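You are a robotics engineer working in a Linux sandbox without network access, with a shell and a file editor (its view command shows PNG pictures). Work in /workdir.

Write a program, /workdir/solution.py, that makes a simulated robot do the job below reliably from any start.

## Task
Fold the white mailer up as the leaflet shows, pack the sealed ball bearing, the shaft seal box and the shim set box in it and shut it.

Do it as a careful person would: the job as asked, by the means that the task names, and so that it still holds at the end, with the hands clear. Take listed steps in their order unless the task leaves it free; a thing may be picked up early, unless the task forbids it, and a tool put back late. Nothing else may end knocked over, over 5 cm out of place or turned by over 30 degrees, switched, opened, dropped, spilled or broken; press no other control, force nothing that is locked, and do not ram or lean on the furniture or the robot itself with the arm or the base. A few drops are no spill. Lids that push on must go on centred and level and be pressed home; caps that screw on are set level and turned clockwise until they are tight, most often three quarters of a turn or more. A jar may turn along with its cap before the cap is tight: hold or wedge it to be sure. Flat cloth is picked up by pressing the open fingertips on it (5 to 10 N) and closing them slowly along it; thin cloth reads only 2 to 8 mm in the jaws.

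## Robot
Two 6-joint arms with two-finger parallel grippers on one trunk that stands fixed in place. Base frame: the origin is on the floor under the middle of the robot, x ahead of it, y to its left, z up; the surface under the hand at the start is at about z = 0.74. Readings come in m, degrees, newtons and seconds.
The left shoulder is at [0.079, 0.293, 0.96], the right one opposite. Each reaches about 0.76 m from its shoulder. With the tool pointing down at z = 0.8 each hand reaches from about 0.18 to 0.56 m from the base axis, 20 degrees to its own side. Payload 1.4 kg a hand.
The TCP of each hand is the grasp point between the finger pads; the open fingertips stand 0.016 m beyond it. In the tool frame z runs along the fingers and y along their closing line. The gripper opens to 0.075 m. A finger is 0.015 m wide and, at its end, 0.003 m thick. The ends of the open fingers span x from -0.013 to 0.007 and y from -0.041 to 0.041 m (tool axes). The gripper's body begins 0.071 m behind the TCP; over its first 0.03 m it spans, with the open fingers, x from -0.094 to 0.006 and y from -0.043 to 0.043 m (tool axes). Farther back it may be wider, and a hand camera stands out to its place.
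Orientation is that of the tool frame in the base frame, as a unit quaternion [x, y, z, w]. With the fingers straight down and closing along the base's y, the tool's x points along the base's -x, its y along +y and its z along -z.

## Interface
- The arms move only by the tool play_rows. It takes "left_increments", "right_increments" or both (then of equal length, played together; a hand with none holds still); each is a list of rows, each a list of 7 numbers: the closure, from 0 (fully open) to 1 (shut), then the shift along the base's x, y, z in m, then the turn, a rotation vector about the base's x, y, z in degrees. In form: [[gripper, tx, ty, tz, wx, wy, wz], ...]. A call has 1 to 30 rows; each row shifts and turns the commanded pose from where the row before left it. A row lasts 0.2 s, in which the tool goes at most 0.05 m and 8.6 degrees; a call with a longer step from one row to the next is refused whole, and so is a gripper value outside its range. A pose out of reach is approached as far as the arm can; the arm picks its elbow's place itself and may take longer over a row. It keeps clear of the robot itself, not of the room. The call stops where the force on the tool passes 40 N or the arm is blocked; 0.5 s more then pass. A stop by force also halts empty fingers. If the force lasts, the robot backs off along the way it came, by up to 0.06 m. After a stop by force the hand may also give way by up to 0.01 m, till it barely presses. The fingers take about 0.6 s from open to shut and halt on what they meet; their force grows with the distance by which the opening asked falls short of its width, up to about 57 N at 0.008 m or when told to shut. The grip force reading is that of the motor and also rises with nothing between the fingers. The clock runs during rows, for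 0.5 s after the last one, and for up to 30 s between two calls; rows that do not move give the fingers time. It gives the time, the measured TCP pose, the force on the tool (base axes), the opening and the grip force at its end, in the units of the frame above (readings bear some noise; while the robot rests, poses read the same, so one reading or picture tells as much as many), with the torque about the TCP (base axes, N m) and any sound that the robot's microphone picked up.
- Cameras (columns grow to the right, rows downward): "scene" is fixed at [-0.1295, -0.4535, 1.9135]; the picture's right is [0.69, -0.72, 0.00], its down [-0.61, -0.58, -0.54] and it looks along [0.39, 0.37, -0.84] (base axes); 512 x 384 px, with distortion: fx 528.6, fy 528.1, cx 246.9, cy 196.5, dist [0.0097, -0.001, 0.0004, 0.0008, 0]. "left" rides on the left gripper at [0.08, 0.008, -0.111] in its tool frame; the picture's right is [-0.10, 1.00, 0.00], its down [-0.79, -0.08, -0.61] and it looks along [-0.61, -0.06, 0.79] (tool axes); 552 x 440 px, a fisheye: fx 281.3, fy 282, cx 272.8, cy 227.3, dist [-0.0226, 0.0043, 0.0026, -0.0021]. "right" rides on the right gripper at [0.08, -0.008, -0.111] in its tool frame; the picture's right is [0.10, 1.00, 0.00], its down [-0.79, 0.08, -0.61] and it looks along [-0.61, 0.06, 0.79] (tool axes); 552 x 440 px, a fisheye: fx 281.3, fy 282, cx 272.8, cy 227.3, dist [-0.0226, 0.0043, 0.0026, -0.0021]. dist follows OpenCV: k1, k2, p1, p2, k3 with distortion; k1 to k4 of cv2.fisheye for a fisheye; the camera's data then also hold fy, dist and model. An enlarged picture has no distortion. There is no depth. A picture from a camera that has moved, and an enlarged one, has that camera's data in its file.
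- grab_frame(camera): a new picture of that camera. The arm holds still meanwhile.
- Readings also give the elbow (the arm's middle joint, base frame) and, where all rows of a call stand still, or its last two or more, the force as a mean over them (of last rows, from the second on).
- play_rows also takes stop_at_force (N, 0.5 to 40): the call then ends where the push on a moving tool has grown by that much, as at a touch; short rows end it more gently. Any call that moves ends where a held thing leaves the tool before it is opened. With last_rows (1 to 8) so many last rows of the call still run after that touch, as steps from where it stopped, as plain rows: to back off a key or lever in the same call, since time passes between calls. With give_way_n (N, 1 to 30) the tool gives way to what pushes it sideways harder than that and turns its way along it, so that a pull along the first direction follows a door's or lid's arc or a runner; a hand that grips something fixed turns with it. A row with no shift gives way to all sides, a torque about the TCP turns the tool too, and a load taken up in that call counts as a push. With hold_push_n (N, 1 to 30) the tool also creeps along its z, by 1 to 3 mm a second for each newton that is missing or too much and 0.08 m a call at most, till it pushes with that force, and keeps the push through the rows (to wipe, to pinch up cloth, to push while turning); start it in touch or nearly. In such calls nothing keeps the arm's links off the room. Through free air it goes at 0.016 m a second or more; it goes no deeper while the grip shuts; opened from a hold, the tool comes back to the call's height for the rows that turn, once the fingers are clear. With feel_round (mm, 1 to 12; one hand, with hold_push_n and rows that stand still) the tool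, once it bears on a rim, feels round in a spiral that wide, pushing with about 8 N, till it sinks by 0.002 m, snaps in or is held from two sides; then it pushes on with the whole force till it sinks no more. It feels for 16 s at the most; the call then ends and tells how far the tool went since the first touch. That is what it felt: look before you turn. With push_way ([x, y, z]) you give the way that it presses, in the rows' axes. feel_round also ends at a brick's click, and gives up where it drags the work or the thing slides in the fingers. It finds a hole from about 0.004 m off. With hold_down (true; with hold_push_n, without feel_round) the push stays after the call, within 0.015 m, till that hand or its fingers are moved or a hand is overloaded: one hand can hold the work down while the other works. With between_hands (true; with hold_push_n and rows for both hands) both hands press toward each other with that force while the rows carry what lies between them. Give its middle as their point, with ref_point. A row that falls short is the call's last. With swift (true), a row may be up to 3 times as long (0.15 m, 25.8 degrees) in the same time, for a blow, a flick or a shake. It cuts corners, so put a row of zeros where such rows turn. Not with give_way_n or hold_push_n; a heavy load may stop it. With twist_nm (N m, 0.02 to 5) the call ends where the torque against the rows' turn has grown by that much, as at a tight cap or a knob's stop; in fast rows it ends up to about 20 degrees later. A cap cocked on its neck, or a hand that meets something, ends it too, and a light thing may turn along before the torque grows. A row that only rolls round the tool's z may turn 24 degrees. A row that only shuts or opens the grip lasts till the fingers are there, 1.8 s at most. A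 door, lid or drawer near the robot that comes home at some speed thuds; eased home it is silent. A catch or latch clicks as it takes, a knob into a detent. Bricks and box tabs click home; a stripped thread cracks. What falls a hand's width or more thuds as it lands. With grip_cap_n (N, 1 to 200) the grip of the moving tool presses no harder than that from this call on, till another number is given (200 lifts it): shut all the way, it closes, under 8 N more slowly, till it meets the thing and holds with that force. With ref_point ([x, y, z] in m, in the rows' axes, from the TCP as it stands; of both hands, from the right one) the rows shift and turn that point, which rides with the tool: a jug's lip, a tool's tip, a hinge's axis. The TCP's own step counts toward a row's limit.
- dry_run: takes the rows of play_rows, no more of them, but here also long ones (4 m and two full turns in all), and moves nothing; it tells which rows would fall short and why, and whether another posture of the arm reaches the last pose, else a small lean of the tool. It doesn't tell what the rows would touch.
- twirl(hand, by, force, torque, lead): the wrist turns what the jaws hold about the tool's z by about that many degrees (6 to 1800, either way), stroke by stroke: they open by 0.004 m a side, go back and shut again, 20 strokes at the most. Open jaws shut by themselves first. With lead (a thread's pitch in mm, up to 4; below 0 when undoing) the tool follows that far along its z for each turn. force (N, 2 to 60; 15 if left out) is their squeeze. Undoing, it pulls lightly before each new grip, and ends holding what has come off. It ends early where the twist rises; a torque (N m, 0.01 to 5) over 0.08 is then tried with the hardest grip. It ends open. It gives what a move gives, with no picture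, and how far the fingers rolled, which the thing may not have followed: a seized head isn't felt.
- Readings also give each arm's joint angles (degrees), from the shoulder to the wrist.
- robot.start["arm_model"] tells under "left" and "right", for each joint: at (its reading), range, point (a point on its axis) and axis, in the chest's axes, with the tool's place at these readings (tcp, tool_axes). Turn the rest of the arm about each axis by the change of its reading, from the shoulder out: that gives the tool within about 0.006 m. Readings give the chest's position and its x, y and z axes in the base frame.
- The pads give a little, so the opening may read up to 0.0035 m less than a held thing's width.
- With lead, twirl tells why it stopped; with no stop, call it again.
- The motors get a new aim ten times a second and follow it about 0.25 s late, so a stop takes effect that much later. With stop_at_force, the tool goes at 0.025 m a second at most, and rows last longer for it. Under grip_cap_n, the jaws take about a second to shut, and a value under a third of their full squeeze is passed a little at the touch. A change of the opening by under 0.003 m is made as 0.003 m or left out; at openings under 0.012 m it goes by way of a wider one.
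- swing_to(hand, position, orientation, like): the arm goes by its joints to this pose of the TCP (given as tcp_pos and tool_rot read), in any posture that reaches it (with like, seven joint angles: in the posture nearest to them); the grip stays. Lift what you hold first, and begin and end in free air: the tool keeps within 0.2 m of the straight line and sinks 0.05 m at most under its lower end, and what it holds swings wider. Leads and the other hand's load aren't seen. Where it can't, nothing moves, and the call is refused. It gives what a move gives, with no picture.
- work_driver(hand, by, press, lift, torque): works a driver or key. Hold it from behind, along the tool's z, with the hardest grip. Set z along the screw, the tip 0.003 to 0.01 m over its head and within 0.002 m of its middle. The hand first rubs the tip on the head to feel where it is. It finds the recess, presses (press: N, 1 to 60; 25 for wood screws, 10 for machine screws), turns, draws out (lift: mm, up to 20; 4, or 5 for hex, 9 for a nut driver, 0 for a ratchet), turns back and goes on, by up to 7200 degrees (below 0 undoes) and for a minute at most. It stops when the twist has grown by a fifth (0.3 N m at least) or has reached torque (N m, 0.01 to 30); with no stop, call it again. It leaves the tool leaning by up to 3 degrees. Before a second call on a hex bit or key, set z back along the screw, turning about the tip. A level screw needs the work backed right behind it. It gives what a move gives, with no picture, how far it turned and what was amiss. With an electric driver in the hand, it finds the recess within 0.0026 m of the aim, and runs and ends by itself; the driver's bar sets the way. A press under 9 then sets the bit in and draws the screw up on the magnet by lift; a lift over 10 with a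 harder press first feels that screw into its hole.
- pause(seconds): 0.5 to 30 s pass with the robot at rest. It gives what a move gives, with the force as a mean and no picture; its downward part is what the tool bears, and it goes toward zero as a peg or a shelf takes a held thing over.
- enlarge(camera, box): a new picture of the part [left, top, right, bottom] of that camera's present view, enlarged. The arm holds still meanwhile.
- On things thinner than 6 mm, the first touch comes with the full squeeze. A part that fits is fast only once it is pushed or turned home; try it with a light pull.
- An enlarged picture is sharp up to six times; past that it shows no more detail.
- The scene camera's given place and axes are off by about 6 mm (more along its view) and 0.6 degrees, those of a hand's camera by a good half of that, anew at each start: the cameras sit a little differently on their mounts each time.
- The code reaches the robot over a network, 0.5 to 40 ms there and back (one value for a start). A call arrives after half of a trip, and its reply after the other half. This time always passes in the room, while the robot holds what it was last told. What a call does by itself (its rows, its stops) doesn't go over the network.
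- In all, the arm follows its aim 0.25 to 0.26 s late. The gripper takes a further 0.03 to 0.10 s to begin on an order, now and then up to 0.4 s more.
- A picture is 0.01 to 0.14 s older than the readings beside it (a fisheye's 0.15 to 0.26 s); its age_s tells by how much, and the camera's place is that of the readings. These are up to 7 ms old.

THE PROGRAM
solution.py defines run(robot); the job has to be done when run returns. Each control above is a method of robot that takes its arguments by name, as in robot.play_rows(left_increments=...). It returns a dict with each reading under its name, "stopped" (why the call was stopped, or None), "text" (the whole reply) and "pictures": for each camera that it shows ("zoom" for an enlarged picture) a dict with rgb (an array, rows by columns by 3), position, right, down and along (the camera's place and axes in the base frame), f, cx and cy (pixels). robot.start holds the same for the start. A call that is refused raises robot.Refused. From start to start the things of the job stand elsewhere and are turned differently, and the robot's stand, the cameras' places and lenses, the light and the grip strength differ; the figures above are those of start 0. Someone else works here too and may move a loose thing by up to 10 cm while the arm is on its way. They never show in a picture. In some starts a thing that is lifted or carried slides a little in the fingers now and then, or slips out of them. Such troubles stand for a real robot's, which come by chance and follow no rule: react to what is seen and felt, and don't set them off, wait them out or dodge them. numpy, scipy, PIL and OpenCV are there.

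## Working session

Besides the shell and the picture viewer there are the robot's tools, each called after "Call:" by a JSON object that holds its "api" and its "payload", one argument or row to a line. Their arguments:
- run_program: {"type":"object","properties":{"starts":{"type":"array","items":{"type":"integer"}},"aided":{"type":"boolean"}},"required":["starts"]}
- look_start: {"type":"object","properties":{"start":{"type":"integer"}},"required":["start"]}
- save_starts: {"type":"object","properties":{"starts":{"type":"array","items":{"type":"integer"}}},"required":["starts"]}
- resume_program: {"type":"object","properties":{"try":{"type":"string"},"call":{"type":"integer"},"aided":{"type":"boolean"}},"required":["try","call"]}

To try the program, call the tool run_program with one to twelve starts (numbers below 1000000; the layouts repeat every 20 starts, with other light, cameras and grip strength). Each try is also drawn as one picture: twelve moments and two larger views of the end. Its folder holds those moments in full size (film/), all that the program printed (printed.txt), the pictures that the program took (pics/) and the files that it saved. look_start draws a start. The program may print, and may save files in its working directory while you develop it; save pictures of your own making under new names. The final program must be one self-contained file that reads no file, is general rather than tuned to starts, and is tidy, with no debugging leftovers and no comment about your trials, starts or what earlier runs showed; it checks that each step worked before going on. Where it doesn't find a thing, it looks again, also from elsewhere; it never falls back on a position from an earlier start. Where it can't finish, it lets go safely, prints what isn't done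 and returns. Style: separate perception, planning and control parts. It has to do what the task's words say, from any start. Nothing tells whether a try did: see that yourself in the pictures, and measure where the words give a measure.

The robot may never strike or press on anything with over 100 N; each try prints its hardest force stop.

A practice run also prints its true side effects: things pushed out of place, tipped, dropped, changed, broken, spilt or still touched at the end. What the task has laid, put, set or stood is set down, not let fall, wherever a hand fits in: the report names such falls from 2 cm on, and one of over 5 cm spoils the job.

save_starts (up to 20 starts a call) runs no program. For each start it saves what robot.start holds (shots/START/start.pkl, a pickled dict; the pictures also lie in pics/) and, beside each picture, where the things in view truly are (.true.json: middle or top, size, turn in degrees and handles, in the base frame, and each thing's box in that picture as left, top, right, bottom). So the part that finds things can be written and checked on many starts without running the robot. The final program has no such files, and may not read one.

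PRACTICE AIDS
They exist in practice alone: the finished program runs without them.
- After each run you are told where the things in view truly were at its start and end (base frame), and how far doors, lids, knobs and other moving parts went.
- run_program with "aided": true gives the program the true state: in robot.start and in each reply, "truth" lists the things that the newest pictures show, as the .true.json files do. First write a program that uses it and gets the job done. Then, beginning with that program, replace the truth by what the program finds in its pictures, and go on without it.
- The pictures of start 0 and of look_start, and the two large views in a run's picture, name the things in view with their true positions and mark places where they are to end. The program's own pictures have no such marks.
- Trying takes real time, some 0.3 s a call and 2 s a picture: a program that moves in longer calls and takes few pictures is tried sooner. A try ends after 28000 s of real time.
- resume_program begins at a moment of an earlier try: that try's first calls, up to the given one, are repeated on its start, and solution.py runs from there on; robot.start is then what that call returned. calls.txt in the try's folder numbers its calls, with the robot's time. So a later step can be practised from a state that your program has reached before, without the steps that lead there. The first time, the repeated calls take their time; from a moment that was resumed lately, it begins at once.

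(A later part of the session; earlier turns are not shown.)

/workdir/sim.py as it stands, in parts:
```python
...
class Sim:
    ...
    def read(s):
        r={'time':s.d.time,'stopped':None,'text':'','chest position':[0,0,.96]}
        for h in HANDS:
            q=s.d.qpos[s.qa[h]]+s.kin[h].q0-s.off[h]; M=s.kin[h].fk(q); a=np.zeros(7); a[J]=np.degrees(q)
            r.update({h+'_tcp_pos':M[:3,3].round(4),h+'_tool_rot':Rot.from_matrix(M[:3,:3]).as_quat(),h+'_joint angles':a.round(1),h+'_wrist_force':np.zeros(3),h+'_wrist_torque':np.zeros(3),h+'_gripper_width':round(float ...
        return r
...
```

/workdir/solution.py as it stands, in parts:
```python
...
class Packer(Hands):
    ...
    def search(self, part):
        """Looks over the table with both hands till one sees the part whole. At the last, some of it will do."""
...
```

Call:
{"api": "run_program", "payload": {
  "starts": [103,104,105,106,107,108,109,110,111,112]
}}

```text
start 103: the program ran to its end; ended at 969 s after 505 calls; force stops 1, the hardest at 40 N; side effects: none; picture: runs/076_start103/film.png
truly, at the start (base frame, m): white mailer middle [0.293, 0.03, 0.741], turned -105.0 degrees; sealed ball bearing middle [0.558, 0.316, 0.75], turned 120.0 degrees; white mailer inside top [0.297, 0.029, 0.743], turned -105.0 degrees; shaft seal box middle [0.56, -0.239, 0.749], turned 138.0 degrees; shim set box middle [0.406, -0.27, 0.748], turned 31.0 degrees; white mailer right back ear middle [0.351, -0.112, 0.741], turned to 0.0 degrees (shut 90.0, open 0.0); white mailer right lid wing middle [0.444, -0.124, 0.741], turned to 0.0 degrees (shut 90.0, open 0.0); white mailer right inner wall middle [0.242, -0.163, 0.741], turned to 0.0 degrees (shut 90.0, open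 0.0); white mailer right wall top middle [0.251, -0.129, 0.741], turned to 0.0 degrees (shut 90.0, open 0.0); white mailer right outer wall middle [0.26, -0.096, 0.741], turned to 0.0 degrees (shut 90.0, open 0.0); white mailer front wall middle [0.204, 0.054, 0.741], turned to 0.0 degrees (shut 90.0, open 0.0); white mailer back wall middle [0.383, 0.006, 0.741], turned to -0.0 degrees (shut 90.0, open 0.0); white mailer left front ear middle [0.236, 0.172, 0.741], turned to -0.0 degrees (shut 90.0, open 0.0); white mailer left outer wall middle [0.326, 0.156, 0.741], turned to 0.0 degrees (shut 90.0, open 0.0); white mailer lid middle [0.472, -0.017, 0.741], turned to -0.0 degrees (shut 90.0, open 0.0); white mailer left wall top middle [0.335, 0.189, 0.741], turned to 0.0 degrees (shut 90.0, open 0.0)
truly, at the end (base frame, m): head bolt middle [0.345, 0.47, 0.769], turned 90.0 degrees; head bolt middle [0.295, 0.47, 0.769], turned 90.0 degrees; head bolt middle [0.395, 0.47, 0.769], turned 90.0 degrees; head bolt middle [0.445, 0.47, 0.769], turned 90.0 degrees; head bolt middle [0.495, 0.47, 0.769], turned 90.0 degrees; white mailer right wall top middle [0.358, -0.092, 0.805], turned to 90.2 degrees (shut 90.0, open 0.0); white mailer left wall top middle [0.372, 0.098, 0.804], turned to 91.2 degrees (shut 90.0, open 0.0); white mailer right outer wall middle [0.358, -0.095, 0.773], turned to 89.6 degrees (shut 90.0, open 0.0); white mailer left outer wall middle [0.372, 0.102, 0.773], turned to 89.6 degrees (shut 90.0, open 0.0); white mailer right inner wall middle [0.358, -0.088, 0.773], turned to 89.1 degrees (shut 90.0, open 0.0); white mailer left lid wing middle [0.372, 0.09, 0.779], turned to 89.0 degrees (shut 90.0, open 0.0); twin-port head middle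 [0.32, 0.6, 0.762], turned -90.0 degrees; white mailer left inner wall middle [0.372, 0.094, 0.773], turned to 88.1 degrees (shut 90.0, open 0.0); valve plate middle [0.475, 0.6, 0.749], turned -90.0 degrees; white mailer lid middle [0.365, 0.003, 0.802], turned to 91.0 degrees (shut 90.0, open 0.0); white mailer front wall middle [0.303, 0.008, 0.773], turned to 89.2 degrees (shut 90.0, open 0.0)
truly, parts that move: white mailer right back ear turns from 90 (shut) to 0 (open) degrees: 0 at the start, -13.3 to 151.3 on the way, 89.6 at the end; white mailer right lid wing turns from 90 (shut) to 0 (open) degrees: 0 at the start, 0 to 146.6 on the way, 89.1 at the end; white mailer right inner wall turns from 90 (shut) to 0 (open) degrees: 0 at the start, 0 to 100.1 on the way, 89.1 at the end; white mailer right wall top turns from 90 (shut) to 0 (open) degrees: 0 at the start, -0.1 to 98.8 on the way, 90.2 at the end; white mailer right outer wall turns from 90 (shut) to 0 (open) degrees: 0 at the start, -5.7 to 90.2 on the way, 89.6 at the end; white mailer front wall turns from 90 (shut) to 0 (open) degrees: 0 at the start, 0 to 147.3 on the way, 89.2 at the end; white mailer back wall turns from 90 (shut) to 0 (open) degrees: -0 at the start, -0 to 141.2 on the way, 91.2 at the end; white mailer left front ear turns from 90 (shut) to 0 (open) degrees: -0 at the start, -28.3 to 151.8 on the way, 89.5 at the end
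The mailer is packed and shut.

start 104: the program ran to its end; ended at 1056 s after 554 calls; force stops 0; side effects: none; picture: runs/076_start104/film.png
truly, at the start (base frame, m): white mailer middle [0.335, 0.08, 0.741], turned -113.0 degrees; sealed ball bearing middle [0.525, 0.217, 0.75], turned 180.0 degrees; white mailer inside top [0.339, 0.078, 0.743], turned -113.0 degrees; shaft seal box middle [0.533, -0.231, 0.749], turned 131.0 degrees; shim set box middle [0.387, -0.243, 0.748], turned 66.0 degrees; white mailer front wall middle [0.25, 0.116, 0.741], turned to 0.0 degrees (shut 90.0, open 0.0); white mailer left front ear middle [0.298, 0.228, 0.741], turned to -0.0 degrees (shut 90.0, open 0.0); white mailer left outer wall middle [0.386, 0.199, 0.741], turned to 0.0 degrees (shut 90.0, open 0.0); white mailer back wall middle [0.421, 0.043, 0.741], turned to -0.0 degrees (shut 90.0, open 0.0); white mailer right inner wall middle [0.257, -0.104, 0.741], turned to 0.0 degrees (shut 90.0, open 0.0); white mailer left wall top middle [0.399, 0.231, 0.741], turned to 0.0 degrees (shut 90.0, open 0.0); white mailer right wall top middle [0.271, -0.072, 0.741], turned to 0.0 degrees (shut 90.0, open 0.0); white mailer right front ear middle [0.203, 0.003, 0.741], turned to -0.0 degrees (shut 90.0, open 0.0); white mailer right back ear middle [0.372, -0.069, 0.741], turned to 0.0 degrees (shut 90.0, open 0.0); white mailer right outer wall middle [0.284, -0.04, 0.741], turned to 0.0 degrees (shut 90.0, open 0.0); white mailer left back ear middle [0.467, 0.157, 0.741], turned to 0.0 degrees (shut 90.0, open 0.0)
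truly, at the end (base frame, m): head bolt middle [0.295, 0.47, 0.769], turned 90.0 degrees; head bolt middle [0.345, 0.47, 0.769], turned 90.0 degrees; head bolt middle [0.395, 0.47, 0.769], turned 90.0 degrees; head bolt middle [0.445, 0.47, 0.769], turned 90.0 degrees; head bolt middle [0.495, 0.47, 0.769], turned 90.0 degrees; white mailer right wall top middle [0.353, -0.095, 0.804], turned to 90.5 degrees (shut 90.0, open 0.0); white mailer left wall top middle [0.37, 0.094, 0.804], turned to 92.3 degrees (shut 90.0, open 0.0); white mailer right outer wall middle [0.352, -0.099, 0.773], turned to 89.6 degrees (shut 90.0, open 0.0); white mailer right inner wall middle [0.353, -0.092, 0.773], turned to 88.9 degrees (shut 90.0, open 0.0); white mailer left outer wall middle [0.37, 0.098, 0.773], turned to 89.6 degrees (shut 90.0, open 0.0); white mailer left lid wing middle [0.369, 0.086, 0.779], turned to 89.0 degrees (shut 90.0, open 0.0); white mailer left inner wall middle [0.369, 0.09, 0.773], turned to 87.0 degrees (shut 90.0, open 0.0); twin-port head middle [0.32, 0.6, 0.762], turned -90.0 degrees; valve plate middle [0.475, 0.6, 0.749], turned -90.0 degrees; white mailer lid middle [0.361, -0.001, 0.802], turned to 91.0 degrees (shut 90.0, open 0.0); white mailer front wall middle [0.299, 0.005, 0.773], turned to 89.2 degrees (shut 90.0, open 0.0)
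truly, parts that move: white mailer front wall turns from 90 (shut) to 0 (open) degrees: 0 at the start, 0 to 147.5 on the way, 89.2 at the end; white mailer left front ear turns from 90 (shut) to 0 (open) degrees: -0 at the start, -29 to 152.2 on the way, 89.5 at the end; white mailer left outer wall turns from 90 (shut) to 0 (open) degrees: 0 at the start, -2.4 to 90.1 on the way, 89.6 at the end; white mailer back wall turns from 90 (shut) to 0 (open) degrees: -0 at the start, -0 to 147 on the way, 91.2 at the end; white mailer right inner wall turns from 90 (shut) to 0 (open) degrees: 0 at the start, -1.6 to 100.3 on the way, 88.9 at the end; white mailer left wall top turns from 90 (shut) to 0 (open) degrees: 0 at the start, -0.1 to 96.9 on the way, 92.3 at the end; white mailer right wall top turns from 90 (shut) to 0 (open) degrees: 0 at the start, -0.1 to 99.6 on the way, 90.5 at the end; white mailer right front ear turns from 90 (shut) to 0 (open) degrees: -0 at the start, -29 to 151.8 on the way, 89.5 at the end
The mailer is packed and shut.

start 105: the program ran to its end; ended at 1001 s after 501 calls; force stops 0; side effects: none; picture: runs/076_start105/film.png
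truly, at the start (base frame, m): white mailer middle [0.351, -0.009, 0.741], turned -100.0 degrees; sealed ball bearing middle [0.501, 0.242, 0.75], turned 137.0 degrees; white mailer inside top [0.355, -0.01, 0.743], turned -100.0 degrees; shaft seal box middle [0.364, -0.31, 0.749], turned -55.0 degrees; shim set box middle [0.567, -0.254, 0.748], turned -25.0 degrees; white mailer right wall top middle [0.322, -0.171, 0.741], turned to 0.0 degrees (shut 90.0, open 0.0); white mailer right inner wall middle [0.315, -0.205, 0.741], turned to 0.0 degrees (shut 90.0, open 0.0); white mailer right outer wall middle [0.328, -0.137, 0.741], turned to 0.0 degrees (shut 90.0, open 0.0); white mailer right back ear middle [0.419, -0.146, 0.741], turned to 0.0 degrees (shut 90.0, open 0.0); white mailer front wall middle [0.26, 0.008, 0.741], turned to 0.0 degrees (shut 90.0, open 0.0); white mailer right front ear middle [0.239, -0.113, 0.741], turned to -0.0 degrees (shut 90.0, open 0.0); white mailer left front ear middle [0.283, 0.128, 0.741], turned to -0.0 degrees (shut 90.0, open 0.0); white mailer right lid wing middle [0.514, -0.151, 0.741], turned to 0.0 degrees (shut 90.0, open 0.0); white mailer left outer wall middle [0.375, 0.119, 0.741], turned to 0.0 degrees (shut 90.0, open 0.0); white mailer back wall middle [0.443, -0.026, 0.741], turned to -0.0 degrees (shut 90.0, open 0.0); white mailer left wall top middle [0.381, 0.153, 0.741], turned to 0.0 degrees (shut 90.0, open 0.0)
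truly, at the end (base frame, m): head bolt middle [0.345, 0.42, 0.769], turned 90.0 degrees; head bolt middle [0.395, 0.42, 0.769], turned 90.0 degrees; head bolt middle [0.445, 0.42, 0.769], turned 90.0 degrees; head bolt middle [0.495, 0.42, 0.769], turned 90.0 degrees; head bolt middle [0.545, 0.42, 0.769], turned 90.0 degrees; white mailer right wall top middle [0.361, -0.101, 0.804], turned to 91.0 degrees (shut 90.0, open 0.0); twin-port head middle [0.37, 0.55, 0.762], turned -90.0 degrees; white mailer left wall top middle [0.379, 0.088, 0.805], turned to 90.0 degrees (shut 90.0, open 0.0); white mailer right outer wall middle [0.36, -0.105, 0.773], turned to 89.6 degrees (shut 90.0, open 0.0); white mailer right inner wall middle [0.361, -0.097, 0.773], turned to 88.4 degrees (shut 90.0, open 0.0); white mailer left outer wall middle [0.38, 0.092, 0.773], turned to 89.6 degrees (shut 90.0, open 0.0); white mailer left lid wing middle [0.379, 0.08, 0.779], turned to 89.1 degrees (shut 90.0, open 0.0); white mailer left inner wall middle [0.379, 0.084, 0.773], turned to 89.3 degrees (shut 90.0, open 0.0); valve plate middle [0.525, 0.55, 0.749], turned -90.0 degrees; white mailer lid middle [0.37, -0.007, 0.802], turned to 91.0 degrees (shut 90.0, open 0.0); white mailer front wall middle [0.308, 0.0, 0.773], turned to 89.2 degrees (shut 90.0, open 0.0)
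truly, parts that move: white mailer right wall top turns from 90 (shut) to 0 (open) degrees: 0 at the start, -0.2 to 98.6 on the way, 91 at the end; white mailer right inner wall turns from 90 (shut) to 0 (open) degrees: 0 at the start, -0.9 to 107.2 on the way, 88.4 at the end; white mailer right outer wall turns from 90 (shut) to 0 (open) degrees: 0 at the start, -9.2 to 90.4 on the way, 89.6 at the end; white mailer right back ear turns from 90 (shut) to 0 (open) degrees: 0 at the start, -32.4 to 149.9 on the way, 89.6 at the end; white mailer front wall turns from 90 (shut) to 0 (open) degrees: 0 at the start, 0 to 144.6 on the way, 89.2 at the end; white mailer right front ear turns from 90 (shut) to 0 (open) degrees: -0 at the start, -22.1 to 151.9 on the way, 89.5 at the end; white mailer left front ear turns from 90 (shut) to 0 (open) degrees: -0 at the start, -22.1 to 152.6 on the way, 89.5 at the end; white mailer right lid wing turns from 90 (shut) to 0 (open) degrees: 0 at the start, 0 to 146.2 on the way, 89.1 at the end
The mailer is packed and shut.

start 106: the program ran to its end; ended at 906 s after 469 calls; force stops 0; side effects: none; picture: runs/076_start106/film.png
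truly, at the start (base frame, m): white mailer middle [0.361, -0.029, 0.741], turned -75.0 degrees; sealed ball bearing middle [0.508, 0.228, 0.75], turned -120.0 degrees; white mailer inside top [0.364, -0.028, 0.743], turned -75.0 degrees; shaft seal box middle [0.62, -0.307, 0.749], turned -147.0 degrees; shim set box middle [0.408, -0.376, 0.748], turned 144.0 degrees; white mailer left outer wall middle [0.328, 0.096, 0.741], turned to 0.0 degrees (shut 90.0, open 0.0); white mailer left wall top middle [0.319, 0.13, 0.741], turned to 0.0 degrees (shut 90.0, open 0.0); white mailer left inner wall middle [0.31, 0.163, 0.741], turned to 0.0 degrees (shut 90.0, open 0.0); white mailer left back ear middle [0.418, 0.112, 0.741], turned to 0.0 degrees (shut 90.0, open 0.0); white mailer left front ear middle [0.241, 0.066, 0.741], turned to -0.0 degrees (shut 90.0, open 0.0); white mailer right front ear middle [0.303, -0.171, 0.741], turned to -0.0 degrees (shut 90.0, open 0.0); white mailer back wall middle [0.451, -0.006, 0.741], turned to -0.0 degrees (shut 90.0, open 0.0); white mailer front wall middle [0.271, -0.053, 0.741], turned to 0.0 degrees (shut 90.0, open 0.0); white mailer right inner wall middle [0.411, -0.222, 0.741], turned to 0.0 degrees (shut 90.0, open 0.0); white mailer right wall top middle [0.402, -0.189, 0.741], turned to 0.0 degrees (shut 90.0, open 0.0); white mailer right outer wall middle [0.393, -0.155, 0.741], turned to 0.0 degrees (shut 90.0, open 0.0)
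truly, at the end (base frame, m): head bolt middle [0.345, 0.37, 0.769], turned 90.0 degrees; head bolt middle [0.395, 0.37, 0.769], turned 90.0 degrees; head bolt middle [0.445, 0.37, 0.769], turned 90.0 degrees; head bolt middle [0.495, 0.37, 0.769], turned 90.0 degrees; twin-port head middle [0.37, 0.5, 0.762], turned -90.0 degrees; head bolt middle [0.545, 0.37, 0.769], turned 90.0 degrees; white mailer right wall top middle [0.362, -0.098, 0.805], turned to 90.2 degrees (shut 90.0, open 0.0); white mailer left wall top middle [0.378, 0.092, 0.804], turned to 91.6 degrees (shut 90.0, open 0.0); white mailer right outer wall middle [0.362, -0.101, 0.773], turned to 89.6 degrees (shut 90.0, open 0.0); white mailer left outer wall middle [0.379, 0.096, 0.773], turned to 89.6 degrees (shut 90.0, open 0.0); white mailer right inner wall middle [0.363, -0.094, 0.773], turned to 89.2 degrees (shut 90.0, open 0.0); white mailer left lid wing middle [0.378, 0.084, 0.779], turned to 89.0 degrees (shut 90.0, open 0.0); white mailer left inner wall middle [0.378, 0.088, 0.773], turned to 87.7 degrees (shut 90.0, open 0.0); valve plate middle [0.525, 0.5, 0.749], turned -90.0 degrees; white mailer lid middle [0.371, -0.003, 0.802], turned to 91.0 degrees (shut 90.0, open 0.0); white mailer front wall middle [0.309, 0.003, 0.773], turned to 89.2 degrees (shut 90.0, open 0.0)
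truly, parts that move: white mailer left outer wall turns from 90 (shut) to 0 (open) degrees: 0 at the start, -4.4 to 90.4 on the way, 89.6 at the end; white mailer left wall top turns from 90 (shut) to 0 (open) degrees: 0 at the start, -0.1 to 92.9 on the way, 91.6 at the end; white mailer left inner wall turns from 90 (shut) to 0 (open) degrees: 0 at the start, 0 to 110.6 on the way, 87.7 at the end; white mailer left back ear turns from 90 (shut) to 0 (open) degrees: 0 at the start, -31.8 to 150.7 on the way, 89.6 at the end; white mailer left front ear turns from 90 (shut) to 0 (open) degrees: -0 at the start, -28.1 to 151.6 on the way, 89.5 at the end; white mailer right front ear turns from 90 (shut) to 0 (open) degrees: -0 at the start, -28.1 to 151.8 on the way, 89.5 at the end; white mailer back wall turns from 90 (shut) to 0 (open) degrees: -0 at the start, -0 to 148.1 on the way, 91.2 at the end; white mailer front wall turns from 90 (shut) to 0 (open) degrees: 0 at the start, 0 to 147.2 on the way, 89.2 at the end
The mailer is packed and shut.

start 107: the program ran to its end; ended at 951 s after 487 calls; force stops 0; side effects: none; picture: runs/076_start107/film.png
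truly, at the start (base frame, m): white mailer middle [0.388, -0.117, 0.741], turned -69.0 degrees; sealed ball bearing middle [0.595, 0.195, 0.75], turned -72.0 degrees; white mailer inside top [0.391, -0.115, 0.743], turned -69.0 degrees; shaft seal box middle [0.611, -0.249, 0.749], turned -142.0 degrees; shim set box middle [0.545, -0.355, 0.748], turned 13.0 degrees; white mailer left inner wall middle [0.315, 0.068, 0.741], turned to 0.0 degrees (shut 90.0, open 0.0); white mailer left wall top middle [0.327, 0.036, 0.741], turned to 0.0 degrees (shut 90.0, open 0.0); white mailer left outer wall middle [0.34, 0.004, 0.741], turned to 0.0 degrees (shut 90.0, open 0.0); white mailer left front ear middle [0.258, -0.037, 0.741], turned to -0.0 degrees (shut 90.0, open 0.0); white mailer right front ear middle [0.347, -0.264, 0.741], turned to -0.0 degrees (shut 90.0, open 0.0); white mailer front wall middle [0.301, -0.151, 0.741], turned to 0.0 degrees (shut 90.0, open 0.0); white mailer left back ear middle [0.428, 0.031, 0.741], turned to 0.0 degrees (shut 90.0, open 0.0); white mailer right outer wall middle [0.435, -0.238, 0.741], turned to 0.0 degrees (shut 90.0, open 0.0); white mailer right wall top middle [0.448, -0.27, 0.741], turned to 0.0 degrees (shut 90.0, open 0.0); white mailer right inner wall middle [0.461, -0.302, 0.741], turned to 0.0 degrees (shut 90.0, open 0.0); white mailer right back ear middle [0.518, -0.197, 0.741], turned to 0.0 degrees (shut 90.0, open 0.0)
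truly, at the end (base frame, m): head bolt middle [0.395, 0.42, 0.769], turned 90.0 degrees; head bolt middle [0.445, 0.42, 0.769], turned 90.0 degrees; head bolt middle [0.495, 0.42, 0.769], turned 90.0 degrees; white mailer right wall top middle [0.366, -0.096, 0.804], turned to 91.2 degrees (shut 90.0, open 0.0); twin-port head middle [0.42, 0.55, 0.762], turned -90.0 degrees; white mailer left wall top middle [0.38, 0.094, 0.804], turned to 91.6 degrees (shut 90.0, open 0.0); white mailer right outer wall middle [0.366, -0.099, 0.773], turned to 89.6 degrees (shut 90.0, open 0.0); white mailer right inner wall middle [0.367, -0.092, 0.773], turned to 88.2 degrees (shut 90.0, open 0.0); white mailer left outer wall middle [0.38, 0.097, 0.773], turned to 89.6 degrees (shut 90.0, open 0.0); white mailer left lid wing middle [0.379, 0.086, 0.779], turned to 89.0 degrees (shut 90.0, open 0.0); white mailer left inner wall middle [0.379, 0.09, 0.773], turned to 87.7 degrees (shut 90.0, open 0.0); head bolt middle [0.595, 0.42, 0.769], turned 90.0 degrees; white mailer lid middle [0.373, -0.001, 0.802], turned to 91.0 degrees (shut 90.0, open 0.0); white mailer front wall middle [0.311, 0.003, 0.773], turned to 89.2 degrees (shut 90.0, open 0.0); white mailer tuck flap middle [0.314, 0.003, 0.772], turned to 88.6 degrees (shut 90.0, open 0.0); white mailer back wall middle [0.434, -0.005, 0.773], turned to 91.2 degrees (shut 90.0, open 0.0)
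truly, parts that move: white mailer left inner wall turns from 90 (shut) to 0 (open) degrees: 0 at the start, 0 to 104.9 on the way, 87.7 at the end; white mailer left wall top turns from 90 (shut) to 0 (open) degrees: 0 at the start, -0.2 to 92.8 on the way, 91.6 at the end; white mailer left outer wall turns from 90 (shut) to 0 (open) degrees: 0 at the start, -1.6 to 90.3 on the way, 89.6 at the end; white mailer left front ear turns from 90 (shut) to 0 (open) degrees: -0 at the start, -26.6 to 152 on the way, 89.5 at the end; white mailer right front ear turns from 90 (shut) to 0 (open) degrees: -0 at the start, -26.6 to 152.4 on the way, 89.5 at the end; white mailer front wall turns from 90 (shut) to 0 (open) degrees: 0 at the start, 0 to 146.1 on the way, 89.2 at the end; white mailer left back ear turns from 90 (shut) to 0 (open) degrees: 0 at the start, -32 to 150.8 on the way, 89.6 at the end; white mailer right outer wall turns from 90 (shut) to 0 (open) degrees: 0 at the start, -2.2 to 90.4 on the way, 89.6 at the end
The mailer is packed and shut.

start 108: the program ran to its end; ended at 958 s after 497 calls; force stops 0; side effects: none; picture: runs/076_start108/film.png
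truly, at the start (base frame, m): white mailer middle [0.28, 0.051, 0.741], turned -77.0 degrees; sealed ball bearing middle [0.479, 0.262, 0.75], turned -164.0 degrees; white mailer inside top [0.284, 0.052, 0.743], turned -77.0 degrees; shaft seal box middle [0.55, -0.162, 0.749], turned -28.0 degrees; shim set box middle [0.415, -0.313, 0.748], turned -22.0 degrees; white mailer left back ear middle [0.343, 0.191, 0.741], turned to 0.0 degrees (shut 90.0, open 0.0); white mailer left outer wall middle [0.252, 0.178, 0.741], turned to 0.0 degrees (shut 90.0, open 0.0); white mailer back wall middle [0.371, 0.072, 0.741], turned to -0.0 degrees (shut 90.0, open 0.0); white mailer left wall top middle [0.244, 0.212, 0.741], turned to 0.0 degrees (shut 90.0, open 0.0); white mailer left inner wall middle [0.236, 0.246, 0.741], turned to 0.0 degrees (shut 90.0, open 0.0); white mailer right inner wall middle [0.324, -0.143, 0.741], turned to 0.0 degrees (shut 90.0, open 0.0); white mailer right wall top middle [0.316, -0.109, 0.741], turned to 0.0 degrees (shut 90.0, open 0.0); white mailer left lid wing middle [0.437, 0.2, 0.741], turned to 0.0 degrees (shut 90.0, open 0.0); white mailer left front ear middle [0.164, 0.151, 0.741], turned to -0.0 degrees (shut 90.0, open 0.0); white mailer right outer wall middle [0.309, -0.075, 0.741], turned to 0.0 degrees (shut 90.0, open 0.0); white mailer front wall middle [0.19, 0.031, 0.741], turned to 0.0 degrees (shut 90.0, open 0.0)
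truly, at the end (base frame, m): head bolt middle [0.295, 0.47, 0.769], turned 90.0 degrees; head bolt middle [0.345, 0.47, 0.769], turned 90.0 degrees; head bolt middle [0.395, 0.47, 0.769], turned 90.0 degrees; head bolt middle [0.445, 0.47, 0.769], turned 90.0 degrees; head bolt middle [0.495, 0.47, 0.769], turned 90.0 degrees; white mailer right wall top middle [0.349, -0.098, 0.805], turned to 89.3 degrees (shut 90.0, open 0.0); white mailer left wall top middle [0.365, 0.092, 0.804], turned to 93.1 degrees (shut 90.0, open 0.0); white mailer right outer wall middle [0.349, -0.102, 0.773], turned to 89.6 degrees (shut 90.0, open 0.0); white mailer right inner wall middle [0.349, -0.094, 0.774], turned to 90.0 degrees (shut 90.0, open 0.0); white mailer right lid wing middle [0.35, -0.09, 0.779], turned to 89.1 degrees (shut 90.0, open 0.0); white mailer left outer wall middle [0.365, 0.095, 0.773], turned to 89.6 degrees (shut 90.0, open 0.0); white mailer left lid wing middle [0.364, 0.084, 0.779], turned to 89.0 degrees (shut 90.0, open 0.0); white mailer left inner wall middle [0.364, 0.088, 0.773], turned to 86.3 degrees (shut 90.0, open 0.0); twin-port head middle [0.32, 0.6, 0.762], turned -90.0 degrees; valve plate middle [0.475, 0.6, 0.749], turned -90.0 degrees; white mailer lid middle [0.357, -0.003, 0.802], turned to 91.0 degrees (shut 90.0, open 0.0)
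truly, parts that move: white mailer left back ear turns from 90 (shut) to 0 (open) degrees: 0 at the start, -32 to 152.6 on the way, 89.6 at the end; white mailer left outer wall turns from 90 (shut) to 0 (open) degrees: 0 at the start, -0.7 to 90.4 on the way, 89.6 at the end; white mailer back wall turns from 90 (shut) to 0 (open) degrees: -0 at the start, -0 to 148.6 on the way, 91.2 at the end; white mailer left wall top turns from 90 (shut) to 0 (open) degrees: 0 at the start, -0.2 to 97.1 on the way, 93.1 at the end; white mailer left inner wall turns from 90 (shut) to 0 (open) degrees: 0 at the start, 0 to 109.5 on the way, 86.3 at the end; white mailer right inner wall turns from 90 (shut) to 0 (open) degrees: 0 at the start, 0 to 107.3 on the way, 90 at the end; white mailer right wall top turns from 90 (shut) to 0 (open) degrees: 0 at the start, -0.2 to 98.1 on the way, 89.3 at the end; white mailer left lid wing turns from 90 (shut) to 0 (open) degrees: 0 at the start, 0 to 146.5 on the way, 89 at the end
The mailer is packed and shut.

start 109: the program ran to its end; ended at 1015 s after 533 calls; force stops 0; side effects: none; picture: runs/076_start109/film.png
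truly, at the start (base frame, m): white mailer middle [0.321, 0.035, 0.741], turned -93.0 degrees; sealed ball bearing middle [0.525, 0.222, 0.75], turned -56.0 degrees; white mailer inside top [0.325, 0.035, 0.743], turned -93.0 degrees; shaft seal box middle [0.441, -0.243, 0.749], turned -121.0 degrees; shim set box middle [0.575, -0.214, 0.748], turned -51.0 degrees; white mailer left outer wall middle [0.328, 0.165, 0.741], turned to 0.0 degrees (shut 90.0, open 0.0); white mailer left wall top middle [0.33, 0.2, 0.741], turned to 0.0 degrees (shut 90.0, open 0.0); white mailer left front ear middle [0.236, 0.163, 0.741], turned to -0.0 degrees (shut 90.0, open 0.0); white mailer left inner wall middle [0.332, 0.234, 0.741], turned to 0.0 degrees (shut 90.0, open 0.0); white mailer left back ear middle [0.419, 0.153, 0.741], turned to 0.0 degrees (shut 90.0, open 0.0); white mailer front wall middle [0.228, 0.04, 0.741], turned to 0.0 degrees (shut 90.0, open 0.0); white mailer back wall middle [0.414, 0.03, 0.741], turned to -0.0 degrees (shut 90.0, open 0.0); white mailer left lid wing middle [0.512, 0.136, 0.741], turned to 0.0 degrees (shut 90.0, open 0.0); white mailer lid middle [0.505, 0.025, 0.741], turned to -0.0 degrees (shut 90.0, open 0.0); white mailer right outer wall middle [0.314, -0.094, 0.741], turned to 0.0 degrees (shut 90.0, open 0.0); white mailer right front ear middle [0.223, -0.082, 0.741], turned to -0.0 degrees (shut 90.0, open 0.0)
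truly, at the end (base frame, m): head bolt middle [0.345, 0.47, 0.769], turned 90.0 degrees; head bolt middle [0.395, 0.47, 0.769], turned 90.0 degrees; head bolt middle [0.445, 0.47, 0.769], turned 90.0 degrees; white mailer right wall top middle [0.361, -0.095, 0.804], turned to 90.7 degrees (shut 90.0, open 0.0); white mailer left wall top middle [0.367, 0.095, 0.804], turned to 90.7 degrees (shut 90.0, open 0.0); white mailer right outer wall middle [0.361, -0.099, 0.773], turned to 89.6 degrees (shut 90.0, open 0.0); white mailer left outer wall middle [0.367, 0.098, 0.773], turned to 89.6 degrees (shut 90.0, open 0.0); white mailer right inner wall middle [0.361, -0.092, 0.773], turned to 88.7 degrees (shut 90.0, open 0.0); white mailer left lid wing middle [0.367, 0.087, 0.779], turned to 89.1 degrees (shut 90.0, open 0.0); white mailer left inner wall middle [0.367, 0.091, 0.773], turned to 88.7 degrees (shut 90.0, open 0.0); twin-port head middle [0.37, 0.6, 0.762], turned -90.0 degrees; white mailer lid middle [0.364, 0.0, 0.802], turned to 91.0 degrees (shut 90.0, open 0.0); valve plate middle [0.525, 0.6, 0.749], turned -90.0 degrees; white mailer front wall middle [0.302, 0.002, 0.773], turned to 89.2 degrees (shut 90.0, open 0.0); white mailer tuck flap middle [0.305, 0.002, 0.772], turned to 88.6 degrees (shut 90.0, open 0.0); white mailer back wall middle [0.425, -0.002, 0.773], turned to 91.2 degrees (shut 90.0, open 0.0)
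truly, parts that move: white mailer left outer wall turns from 90 (shut) to 0 (open) degrees: 0 at the start, -0.2 to 90.4 on the way, 89.6 at the end; white mailer left wall top turns from 90 (shut) to 0 (open) degrees: 0 at the start, -0.2 to 92.5 on the way, 90.7 at the end; white mailer left front ear turns from 90 (shut) to 0 (open) degrees: -0 at the start, -28.4 to 152 on the way, 89.5 at the end; white mailer left inner wall turns from 90 (shut) to 0 (open) degrees: 0 at the start, 0 to 110.7 on the way, 88.7 at the end; white mailer left back ear turns from 90 (shut) to 0 (open) degrees: 0 at the start, -25.3 to 150.6 on the way, 89.6 at the end; white mailer front wall turns from 90 (shut) to 0 (open) degrees: 0 at the start, 0 to 147.4 on the way, 89.2 at the end; white mailer back wall turns from 90 (shut) to 0 (open) degrees: -0 at the start, -0 to 145.5 on the way, 91.2 at the end; white mailer left lid wing turns from 90 (shut) to 0 (open) degrees: 0 at the start, 0 to 146.2 on the way, 89.1 at the end
The mailer is packed and shut.

start 110: the program ran to its end; ended at 945 s after 489 calls; force stops 0; side effects: none; picture: runs/076_start110/film.png
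truly, at the start (base frame, m): white mailer middle [0.319, -0.076, 0.741], turned -93.0 degrees; sealed ball bearing middle [0.527, 0.22, 0.75], turned 76.0 degrees; white mailer inside top [0.323, -0.076, 0.743], turned -93.0 degrees; shaft seal box middle [0.612, -0.308, 0.749], turned -89.0 degrees; shim set box middle [0.439, -0.317, 0.748], turned -53.0 degrees; white mailer right wall top middle [0.311, -0.24, 0.741], turned to 0.0 degrees (shut 90.0, open 0.0); white mailer left outer wall middle [0.326, 0.054, 0.741], turned to 0.0 degrees (shut 90.0, open 0.0); white mailer right inner wall middle [0.309, -0.274, 0.741], turned to 0.0 degrees (shut 90.0, open 0.0); white mailer left wall top middle [0.328, 0.089, 0.741], turned to 0.0 degrees (shut 90.0, open 0.0); white mailer right outer wall middle [0.313, -0.205, 0.741], turned to 0.0 degrees (shut 90.0, open 0.0); white mailer left inner wall middle [0.33, 0.123, 0.741], turned to 0.0 degrees (shut 90.0, open 0.0); white mailer left front ear middle [0.234, 0.051, 0.741], turned to -0.0 degrees (shut 90.0, open 0.0); white mailer right front ear middle [0.222, -0.193, 0.741], turned to -0.0 degrees (shut 90.0, open 0.0); white mailer left back ear middle [0.417, 0.042, 0.741], turned to 0.0 degrees (shut 90.0, open 0.0); white mailer right back ear middle [0.405, -0.202, 0.741], turned to 0.0 degrees (shut 90.0, open 0.0); white mailer front wall middle [0.227, -0.071, 0.741], turned to 0.0 degrees (shut 90.0, open 0.0)
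truly, at the end (base frame, m): head bolt middle [0.345, 0.42, 0.769], turned 90.0 degrees; head bolt middle [0.395, 0.42, 0.769], turned 90.0 degrees; head bolt middle [0.445, 0.42, 0.769], turned 90.0 degrees; white mailer right wall top middle [0.343, -0.098, 0.804], turned to 92.5 degrees (shut 90.0, open 0.0); twin-port head middle [0.37, 0.55, 0.762], turned -90.0 degrees; white mailer left wall top middle [0.357, 0.092, 0.804], turned to 92.8 degrees (shut 90.0, open 0.0); head bolt middle [0.545, 0.42, 0.769], turned 90.0 degrees; white mailer right outer wall middle [0.343, -0.101, 0.773], turned to 89.6 degrees (shut 90.0, open 0.0); white mailer right inner wall middle [0.343, -0.094, 0.773], turned to 86.9 degrees (shut 90.0, open 0.0); white mailer left outer wall middle [0.357, 0.096, 0.773], turned to 89.6 degrees (shut 90.0, open 0.0); white mailer left lid wing middle [0.356, 0.085, 0.779], turned to 89.0 degrees (shut 90.0, open 0.0); white mailer left inner wall middle [0.356, 0.089, 0.773], turned to 86.5 degrees (shut 90.0, open 0.0); valve plate middle [0.525, 0.55, 0.749], turned -90.0 degrees; white mailer lid middle [0.35, -0.003, 0.802], turned to 91.0 degrees (shut 90.0, open 0.0); white mailer front wall middle [0.288, 0.002, 0.773], turned to 89.2 degrees (shut 90.0, open 0.0); white mailer back wall middle [0.411, -0.007, 0.773], turned to 91.2 degrees (shut 90.0, open 0.0)
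truly, parts that move: white mailer right wall top turns from 90 (shut) to 0 (open) degrees: 0 at the start, -0.2 to 98.8 on the way, 92.5 at the end; white mailer left outer wall turns from 90 (shut) to 0 (open) degrees: 0 at the start, -0.7 to 90.4 on the way, 89.6 at the end; white mailer right inner wall turns from 90 (shut) to 0 (open) degrees: 0 at the start, 0 to 100.8 on the way, 86.9 at the end; white mailer left wall top turns from 90 (shut) to 0 (open) degrees: 0 at the start, -0.2 to 92.8 on the way, 92.8 at the end; white mailer right outer wall turns from 90 (shut) to 0 (open) degrees: 0 at the start, -5.2 to 90.4 on the way, 89.6 at the end; white mailer left inner wall turns from 90 (shut) to 0 (open) degrees: 0 at the start, 0 to 101.3 on the way, 86.5 at the end; white mailer left front ear turns from 90 (shut) to 0 (open) degrees: -0 at the start, -46.4 to 152.2 on the way, 89.5 at the end; white mailer right front ear turns from 90 (shut) to 0 (open) degrees: -0 at the start, -46.4 to 152.2 on the way, 89.5 at the end
The mailer is packed and shut.

start 111: the program ran to its end; ended at 963 s after 500 calls; force stops 0; side effects: none; picture: runs/076_start111/film.png
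truly, at the start (base frame, m): white mailer middle [0.331, -0.001, 0.741], turned -90.0 degrees; sealed ball bearing middle [0.477, 0.334, 0.75], turned -121.0 degrees; white mailer inside top [0.335, -0.001, 0.743], turned -90.0 degrees; shaft seal box middle [0.584, -0.193, 0.749], turned -78.0 degrees; shim set box middle [0.42, -0.291, 0.748], turned 17.0 degrees; white mailer left outer wall middle [0.331, 0.129, 0.741], turned to 0.0 degrees (shut 90.0, open 0.0); white mailer left wall top middle [0.331, 0.164, 0.741], turned to 0.0 degrees (shut 90.0, open 0.0); white mailer left front ear middle [0.24, 0.122, 0.741], turned to -0.0 degrees (shut 90.0, open 0.0); white mailer left inner wall middle [0.332, 0.198, 0.741], turned to 0.0 degrees (shut 90.0, open 0.0); white mailer left back ear middle [0.423, 0.121, 0.741], turned to 0.0 degrees (shut 90.0, open 0.0); white mailer front wall middle [0.238, -0.001, 0.741], turned to 0.0 degrees (shut 90.0, open 0.0); white mailer back wall middle [0.424, -0.001, 0.741], turned to -0.0 degrees (shut 90.0, open 0.0); white mailer left lid wing middle [0.517, 0.109, 0.741], turned to 0.0 degrees (shut 90.0, open 0.0); white mailer lid middle [0.516, -0.001, 0.741], turned to -0.0 degrees (shut 90.0, open 0.0); white mailer right outer wall middle [0.331, -0.131, 0.741], turned to 0.0 degrees (shut 90.0, open 0.0); white mailer right front ear middle [0.239, -0.123, 0.741], turned to -0.0 degrees (shut 90.0, open 0.0)
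truly, at the end (base frame, m): head bolt middle [0.345, 0.47, 0.769], turned 90.0 degrees; head bolt middle [0.295, 0.47, 0.769], turned 90.0 degrees; head bolt middle [0.395, 0.47, 0.769], turned 90.0 degrees; head bolt middle [0.445, 0.47, 0.769], turned 90.0 degrees; head bolt middle [0.495, 0.47, 0.769], turned 90.0 degrees; white mailer right wall top middle [0.36, -0.101, 0.805], turned to 89.4 degrees (shut 90.0, open 0.0); white mailer left wall top middle [0.375, 0.089, 0.804], turned to 91.9 degrees (shut 90.0, open 0.0); white mailer right outer wall middle [0.359, -0.104, 0.773], turned to 89.6 degrees (shut 90.0, open 0.0); white mailer right inner wall middle [0.36, -0.097, 0.774], turned to 89.9 degrees (shut 90.0, open 0.0); white mailer left outer wall middle [0.375, 0.092, 0.773], turned to 89.6 degrees (shut 90.0, open 0.0); white mailer left lid wing middle [0.374, 0.081, 0.779], turned to 89.0 degrees (shut 90.0, open 0.0); white mailer left inner wall middle [0.374, 0.085, 0.773], turned to 87.5 degrees (shut 90.0, open 0.0); twin-port head middle [0.32, 0.6, 0.762], turned -90.0 degrees; valve plate middle [0.475, 0.6, 0.749], turned -90.0 degrees; white mailer lid middle [0.367, -0.006, 0.802], turned to 91.0 degrees (shut 90.0, open 0.0); white mailer front wall middle [0.305, -0.001, 0.773], turned to 89.2 degrees (shut 90.0, open 0.0)
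truly, parts that move: white mailer left outer wall turns from 90 (shut) to 0 (open) degrees: 0 at the start, -0.5 to 90.4 on the way, 89.6 at the end; white mailer left wall top turns from 90 (shut) to 0 (open) degrees: 0 at the start, -0.2 to 96.7 on the way, 91.9 at the end; white mailer left front ear turns from 90 (shut) to 0 (open) degrees: -0 at the start, -29.1 to 152.4 on the way, 89.5 at the end; white mailer left inner wall turns from 90 (shut) to 0 (open) degrees: 0 at the start, 0 to 110.8 on the way, 87.5 at the end; white mailer left back ear turns from 90 (shut) to 0 (open) degrees: 0 at the start, -30.7 to 150.2 on the way, 89.6 at the end; white mailer front wall turns from 90 (shut) to 0 (open) degrees: 0 at the start, 0 to 147.4 on the way, 89.2 at the end; white mailer back wall turns from 90 (shut) to 0 (open) degrees: -0 at the start, -0 to 147.7 on the way, 91.2 at the end; white mailer left lid wing turns from 90 (shut) to 0 (open) degrees: 0 at the start, -0.1 to 145.9 on the way, 89 at the end
The mailer is packed and shut.

start 112: the program ran to its end; ended at 981 s after 512 calls; force stops 0; side effects: none; picture: runs/076_start112/film.png
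truly, at the start (base frame, m): white mailer middle [0.332, -0.022, 0.741], turned -111.0 degrees; sealed ball bearing middle [0.532, 0.173, 0.75], turned 154.0 degrees; white mailer inside top [0.336, -0.023, 0.743], turned -111.0 degrees; shaft seal box middle [0.5, -0.274, 0.749], turned -165.0 degrees; shim set box middle [0.411, -0.342, 0.748], turned 40.0 degrees; white mailer left front ear middle [0.29, 0.125, 0.741], turned to -0.0 degrees (shut 90.0, open 0.0); white mailer left outer wall middle [0.378, 0.1, 0.741], turned to 0.0 degrees (shut 90.0, open 0.0); white mailer left wall top middle [0.39, 0.132, 0.741], turned to 0.0 degrees (shut 90.0, open 0.0); white mailer front wall middle [0.245, 0.011, 0.741], turned to 0.0 degrees (shut 90.0, open 0.0); white mailer left inner wall middle [0.403, 0.164, 0.741], turned to 0.0 degrees (shut 90.0, open 0.0); white mailer left back ear middle [0.461, 0.06, 0.741], turned to 0.0 degrees (shut 90.0, open 0.0); white mailer back wall middle [0.419, -0.055, 0.741], turned to -0.0 degrees (shut 90.0, open 0.0); white mailer right front ear middle [0.203, -0.104, 0.741], turned to -0.0 degrees (shut 90.0, open 0.0); white mailer right outer wall middle [0.286, -0.143, 0.741], turned to 0.0 degrees (shut 90.0, open 0.0); white mailer left lid wing middle [0.545, 0.016, 0.741], turned to 0.0 degrees (shut 90.0, open 0.0); white mailer lid middle [0.504, -0.087, 0.741], turned to -0.0 degrees (shut 90.0, open 0.0)
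truly, at the end (base frame, m): head bolt middle [0.345, 0.42, 0.769], turned 90.0 degrees; head bolt middle [0.395, 0.42, 0.769], turned 90.0 degrees; head bolt middle [0.445, 0.42, 0.769], turned 90.0 degrees; white mailer right wall top middle [0.352, -0.097, 0.804], turned to 91.6 degrees (shut 90.0, open 0.0); twin-port head middle [0.37, 0.55, 0.762], turned -90.0 degrees; white mailer left wall top middle [0.368, 0.093, 0.804], turned to 93.6 degrees (shut 90.0, open 0.0); white mailer right outer wall middle [0.352, -0.1, 0.773], turned to 89.6 degrees (shut 90.0, open 0.0); white mailer right inner wall middle [0.352, -0.093, 0.773], turned to 87.8 degrees (shut 90.0, open 0.0); white mailer left outer wall middle [0.368, 0.096, 0.773], turned to 89.6 degrees (shut 90.0, open 0.0); white mailer left lid wing middle [0.367, 0.085, 0.779], turned to 89.0 degrees (shut 90.0, open 0.0); white mailer left inner wall middle [0.368, 0.089, 0.773], turned to 85.7 degrees (shut 90.0, open 0.0); white mailer lid middle [0.36, -0.002, 0.802], turned to 91.0 degrees (shut 90.0, open 0.0); white mailer front wall middle [0.298, 0.003, 0.773], turned to 89.2 degrees (shut 90.0, open 0.0); white mailer back wall middle [0.421, -0.007, 0.773], turned to 91.2 degrees (shut 90.0, open 0.0)
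truly, parts that move: white mailer left front ear turns from 90 (shut) to 0 (open) degrees: -0 at the start, -21.3 to 152.4 on the way, 89.5 at the end; white mailer left outer wall turns from 90 (shut) to 0 (open) degrees: 0 at the start, -1.3 to 90.9 on the way, 89.6 at the end; white mailer left wall top turns from 90 (shut) to 0 (open) degrees: 0 at the start, -0.2 to 94.7 on the way, 93.6 at the end; white mailer front wall turns from 90 (shut) to 0 (open) degrees: 0 at the start, 0 to 144.3 on the way, 89.2 at the end; white mailer left inner wall turns from 90 (shut) to 0 (open) degrees: 0 at the start, 0 to 107.9 on the way, 85.7 at the end; white mailer left back ear turns from 90 (shut) to 0 (open) degrees: 0 at the start, -31.9 to 149.1 on the way, 89.6 at the end; white mailer back wall turns from 90 (shut) to 0 (open) degrees: -0 at the start, -0 to 148.5 on the way, 91.2 at the end; white mailer right front ear turns from 90 (shut) to 0 (open) degrees: -0 at the start, -21.3 to 152 on the way, 89.5 at the end
The mailer is packed and shut.
```

```bash
cd /workdir; ls runs/076_start103 runs/076_start103/film | tr '\n' ' '; ls runs/076_start103/pics | tail -14 | tr '\n' ' '; tail -3 runs/076_start103/calls.txt | cut -c1-200
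```

```text
runs/076_start103: calls.txt film film.png pics printed.txt solution.py  runs/076_start103/film: 00_0s.png 01_40s.png 02_71s.png 03_110s.png 04_164s.png 05_233s.png 06_294s.png 07_414s.png 08_570s.png 09_748s.png 10_832s.png 11_969s.png 503_right.json 503_right.png 517_left.json 517_left.png 518_right.json 518_right.png 552_left.json 552_left.png 553_right.json 553_right.png 555_left.json 555_left.png 556_right.json 556_right.png 503 961.6 s grab_frame
504 964.7 s play_rows
505 968.9 s play_rows
```

```bash
cd /workdir && cat > tmp/ends.py <<'E'
import sys,glob,cv2,numpy as np
cols=[]
for d in sorted(glob.glob(f'/workdir/runs/{sys.argv[1]}_*')):
    L=sorted(glob.glob(d+'/pics/*_left.png')); R=sorted(glob.glob(d+'/pics/*_right.png'))
    a,b=cv2.imread(R[-4]),cv2.imread(R[-1]); cv2.putText(a,d[-3:],(4,34),0,1.2,(0,255,255),3)
    cols.append(np.vstack([a[:330,40:520],b[:330,40:520]]))
while len(cols)%5: cols.append(cols[0]*0)
im=np.vstack([np.hstack(cols[i:i+5]) for i in range(0,len(cols),5)]); cv2.imwrite('/workdir/tmp/a.png',cv2.resize(im,None,fx=.72,fy=.72,interpolation=cv2.INTER_AREA))
E
python3 tmp/ends.py 076
```

```text
(no output)
```

View /workdir/tmp/a.png

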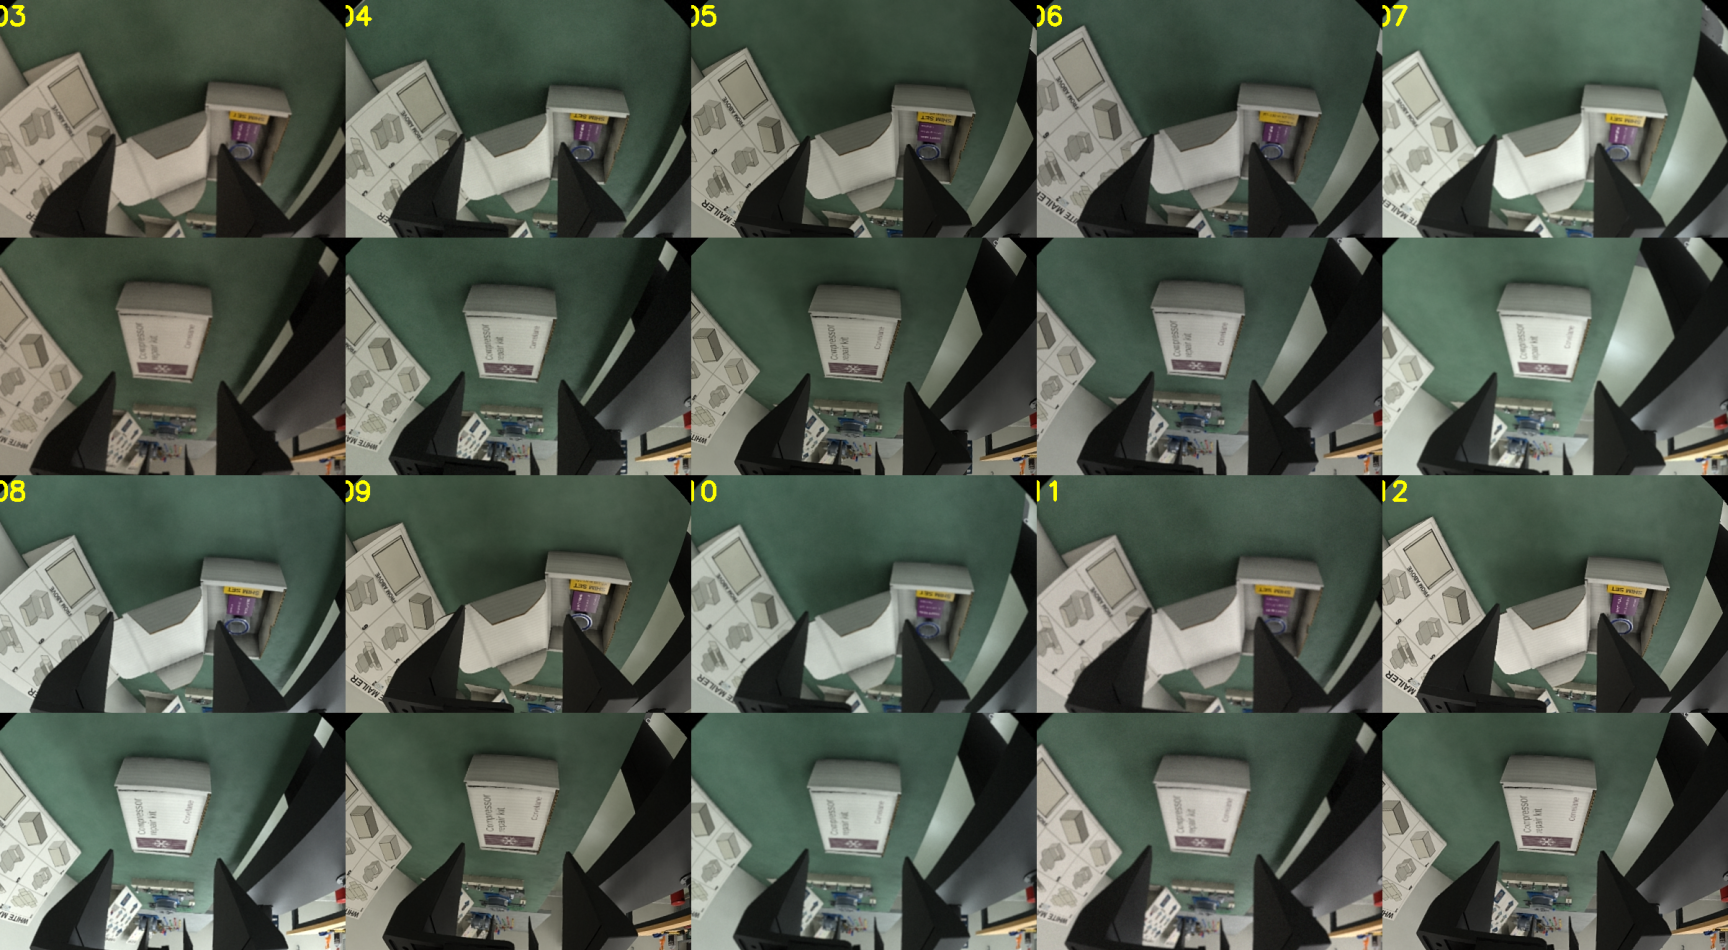

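```bash
cd /workdir; sed -n 1,42p solution.py; python3 - <<'E'
import ast,re,collections
s=open('/workdir/solution.py').read(); t=ast.parse(s); words=collections.Counter(re.findall(r'\w+',s))
names=[n.name for n in ast.walk(t) if isinstance(n,(ast.FunctionDef,ast.ClassDef))]+[x.id for n in t.body if isinstance(n,ast.Assign) for g in n.targets for x in ast.walk(g) if isinstance(x,ast.Name)]+[a.asname or a.name for n in t.body if isinstance(n,(ast.Import,ast.ImportFrom)) for a in n.names]
print('unused',[n for n in names if words[n]<2]); print('longest',max(map(len,s.split('\n'))))
print([l.strip()[:90] for l in s.split('\n') if re.search(r'truth|open\(|print\(|pickle|\brun \d|start \d|self\.views',l)])
E
```

```text
"""Folds the white mailer, packs the three parts in it and shuts it.

The file has four parts: geometry, perception, planning and control.
Poses are 4 x 4 matrices in metres. Places on the mailer are in millimetres in its own frame:
the origin is under the middle of its floor, u runs toward the lid, v to the left and z up.
"""
import copy
import re
from collections import namedtuple
from functools import partial

import cv2
import numpy as np
from scipy.optimize import least_squares
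from scipy.spatial.transform import Rotation

# ======================================================================================
# Geometry
# ======================================================================================

HANDS = ("left", "right")
OTHER = {"left": "right", "right": "left"}
SIGN = {"left": 1, "right": -1}
MM = 1e-3
TABLE = 0.74
TIP = (1, 0, 16)
HAND_CORNERS = np.array([(96, 0, -124), (7, 43, -88), (7, -43, -88), (-94, 43, -88), (-94, -43, -88)]) * MM
PLANK = 0.18


def unit(v):
    v = np.asarray(v, float)
    return v / np.linalg.norm(v)


def exp_rot(vector):
    return cv2.Rodrigues(np.asarray(vector, float).reshape(3))[0]


def log_rot(rot):
    return Rotation.from_matrix(rot).as_rotvec()

unused ['run']
longest 154
['self.views = []', 'self.frame, self.angles, self.views = found.frame, found.angles, found.views', 'print("The mailer is packed and shut.")', 'print(f"Stopped, as {trouble}. Not done: " + ", ".join(name for name, _ in steps) + ".")']
```

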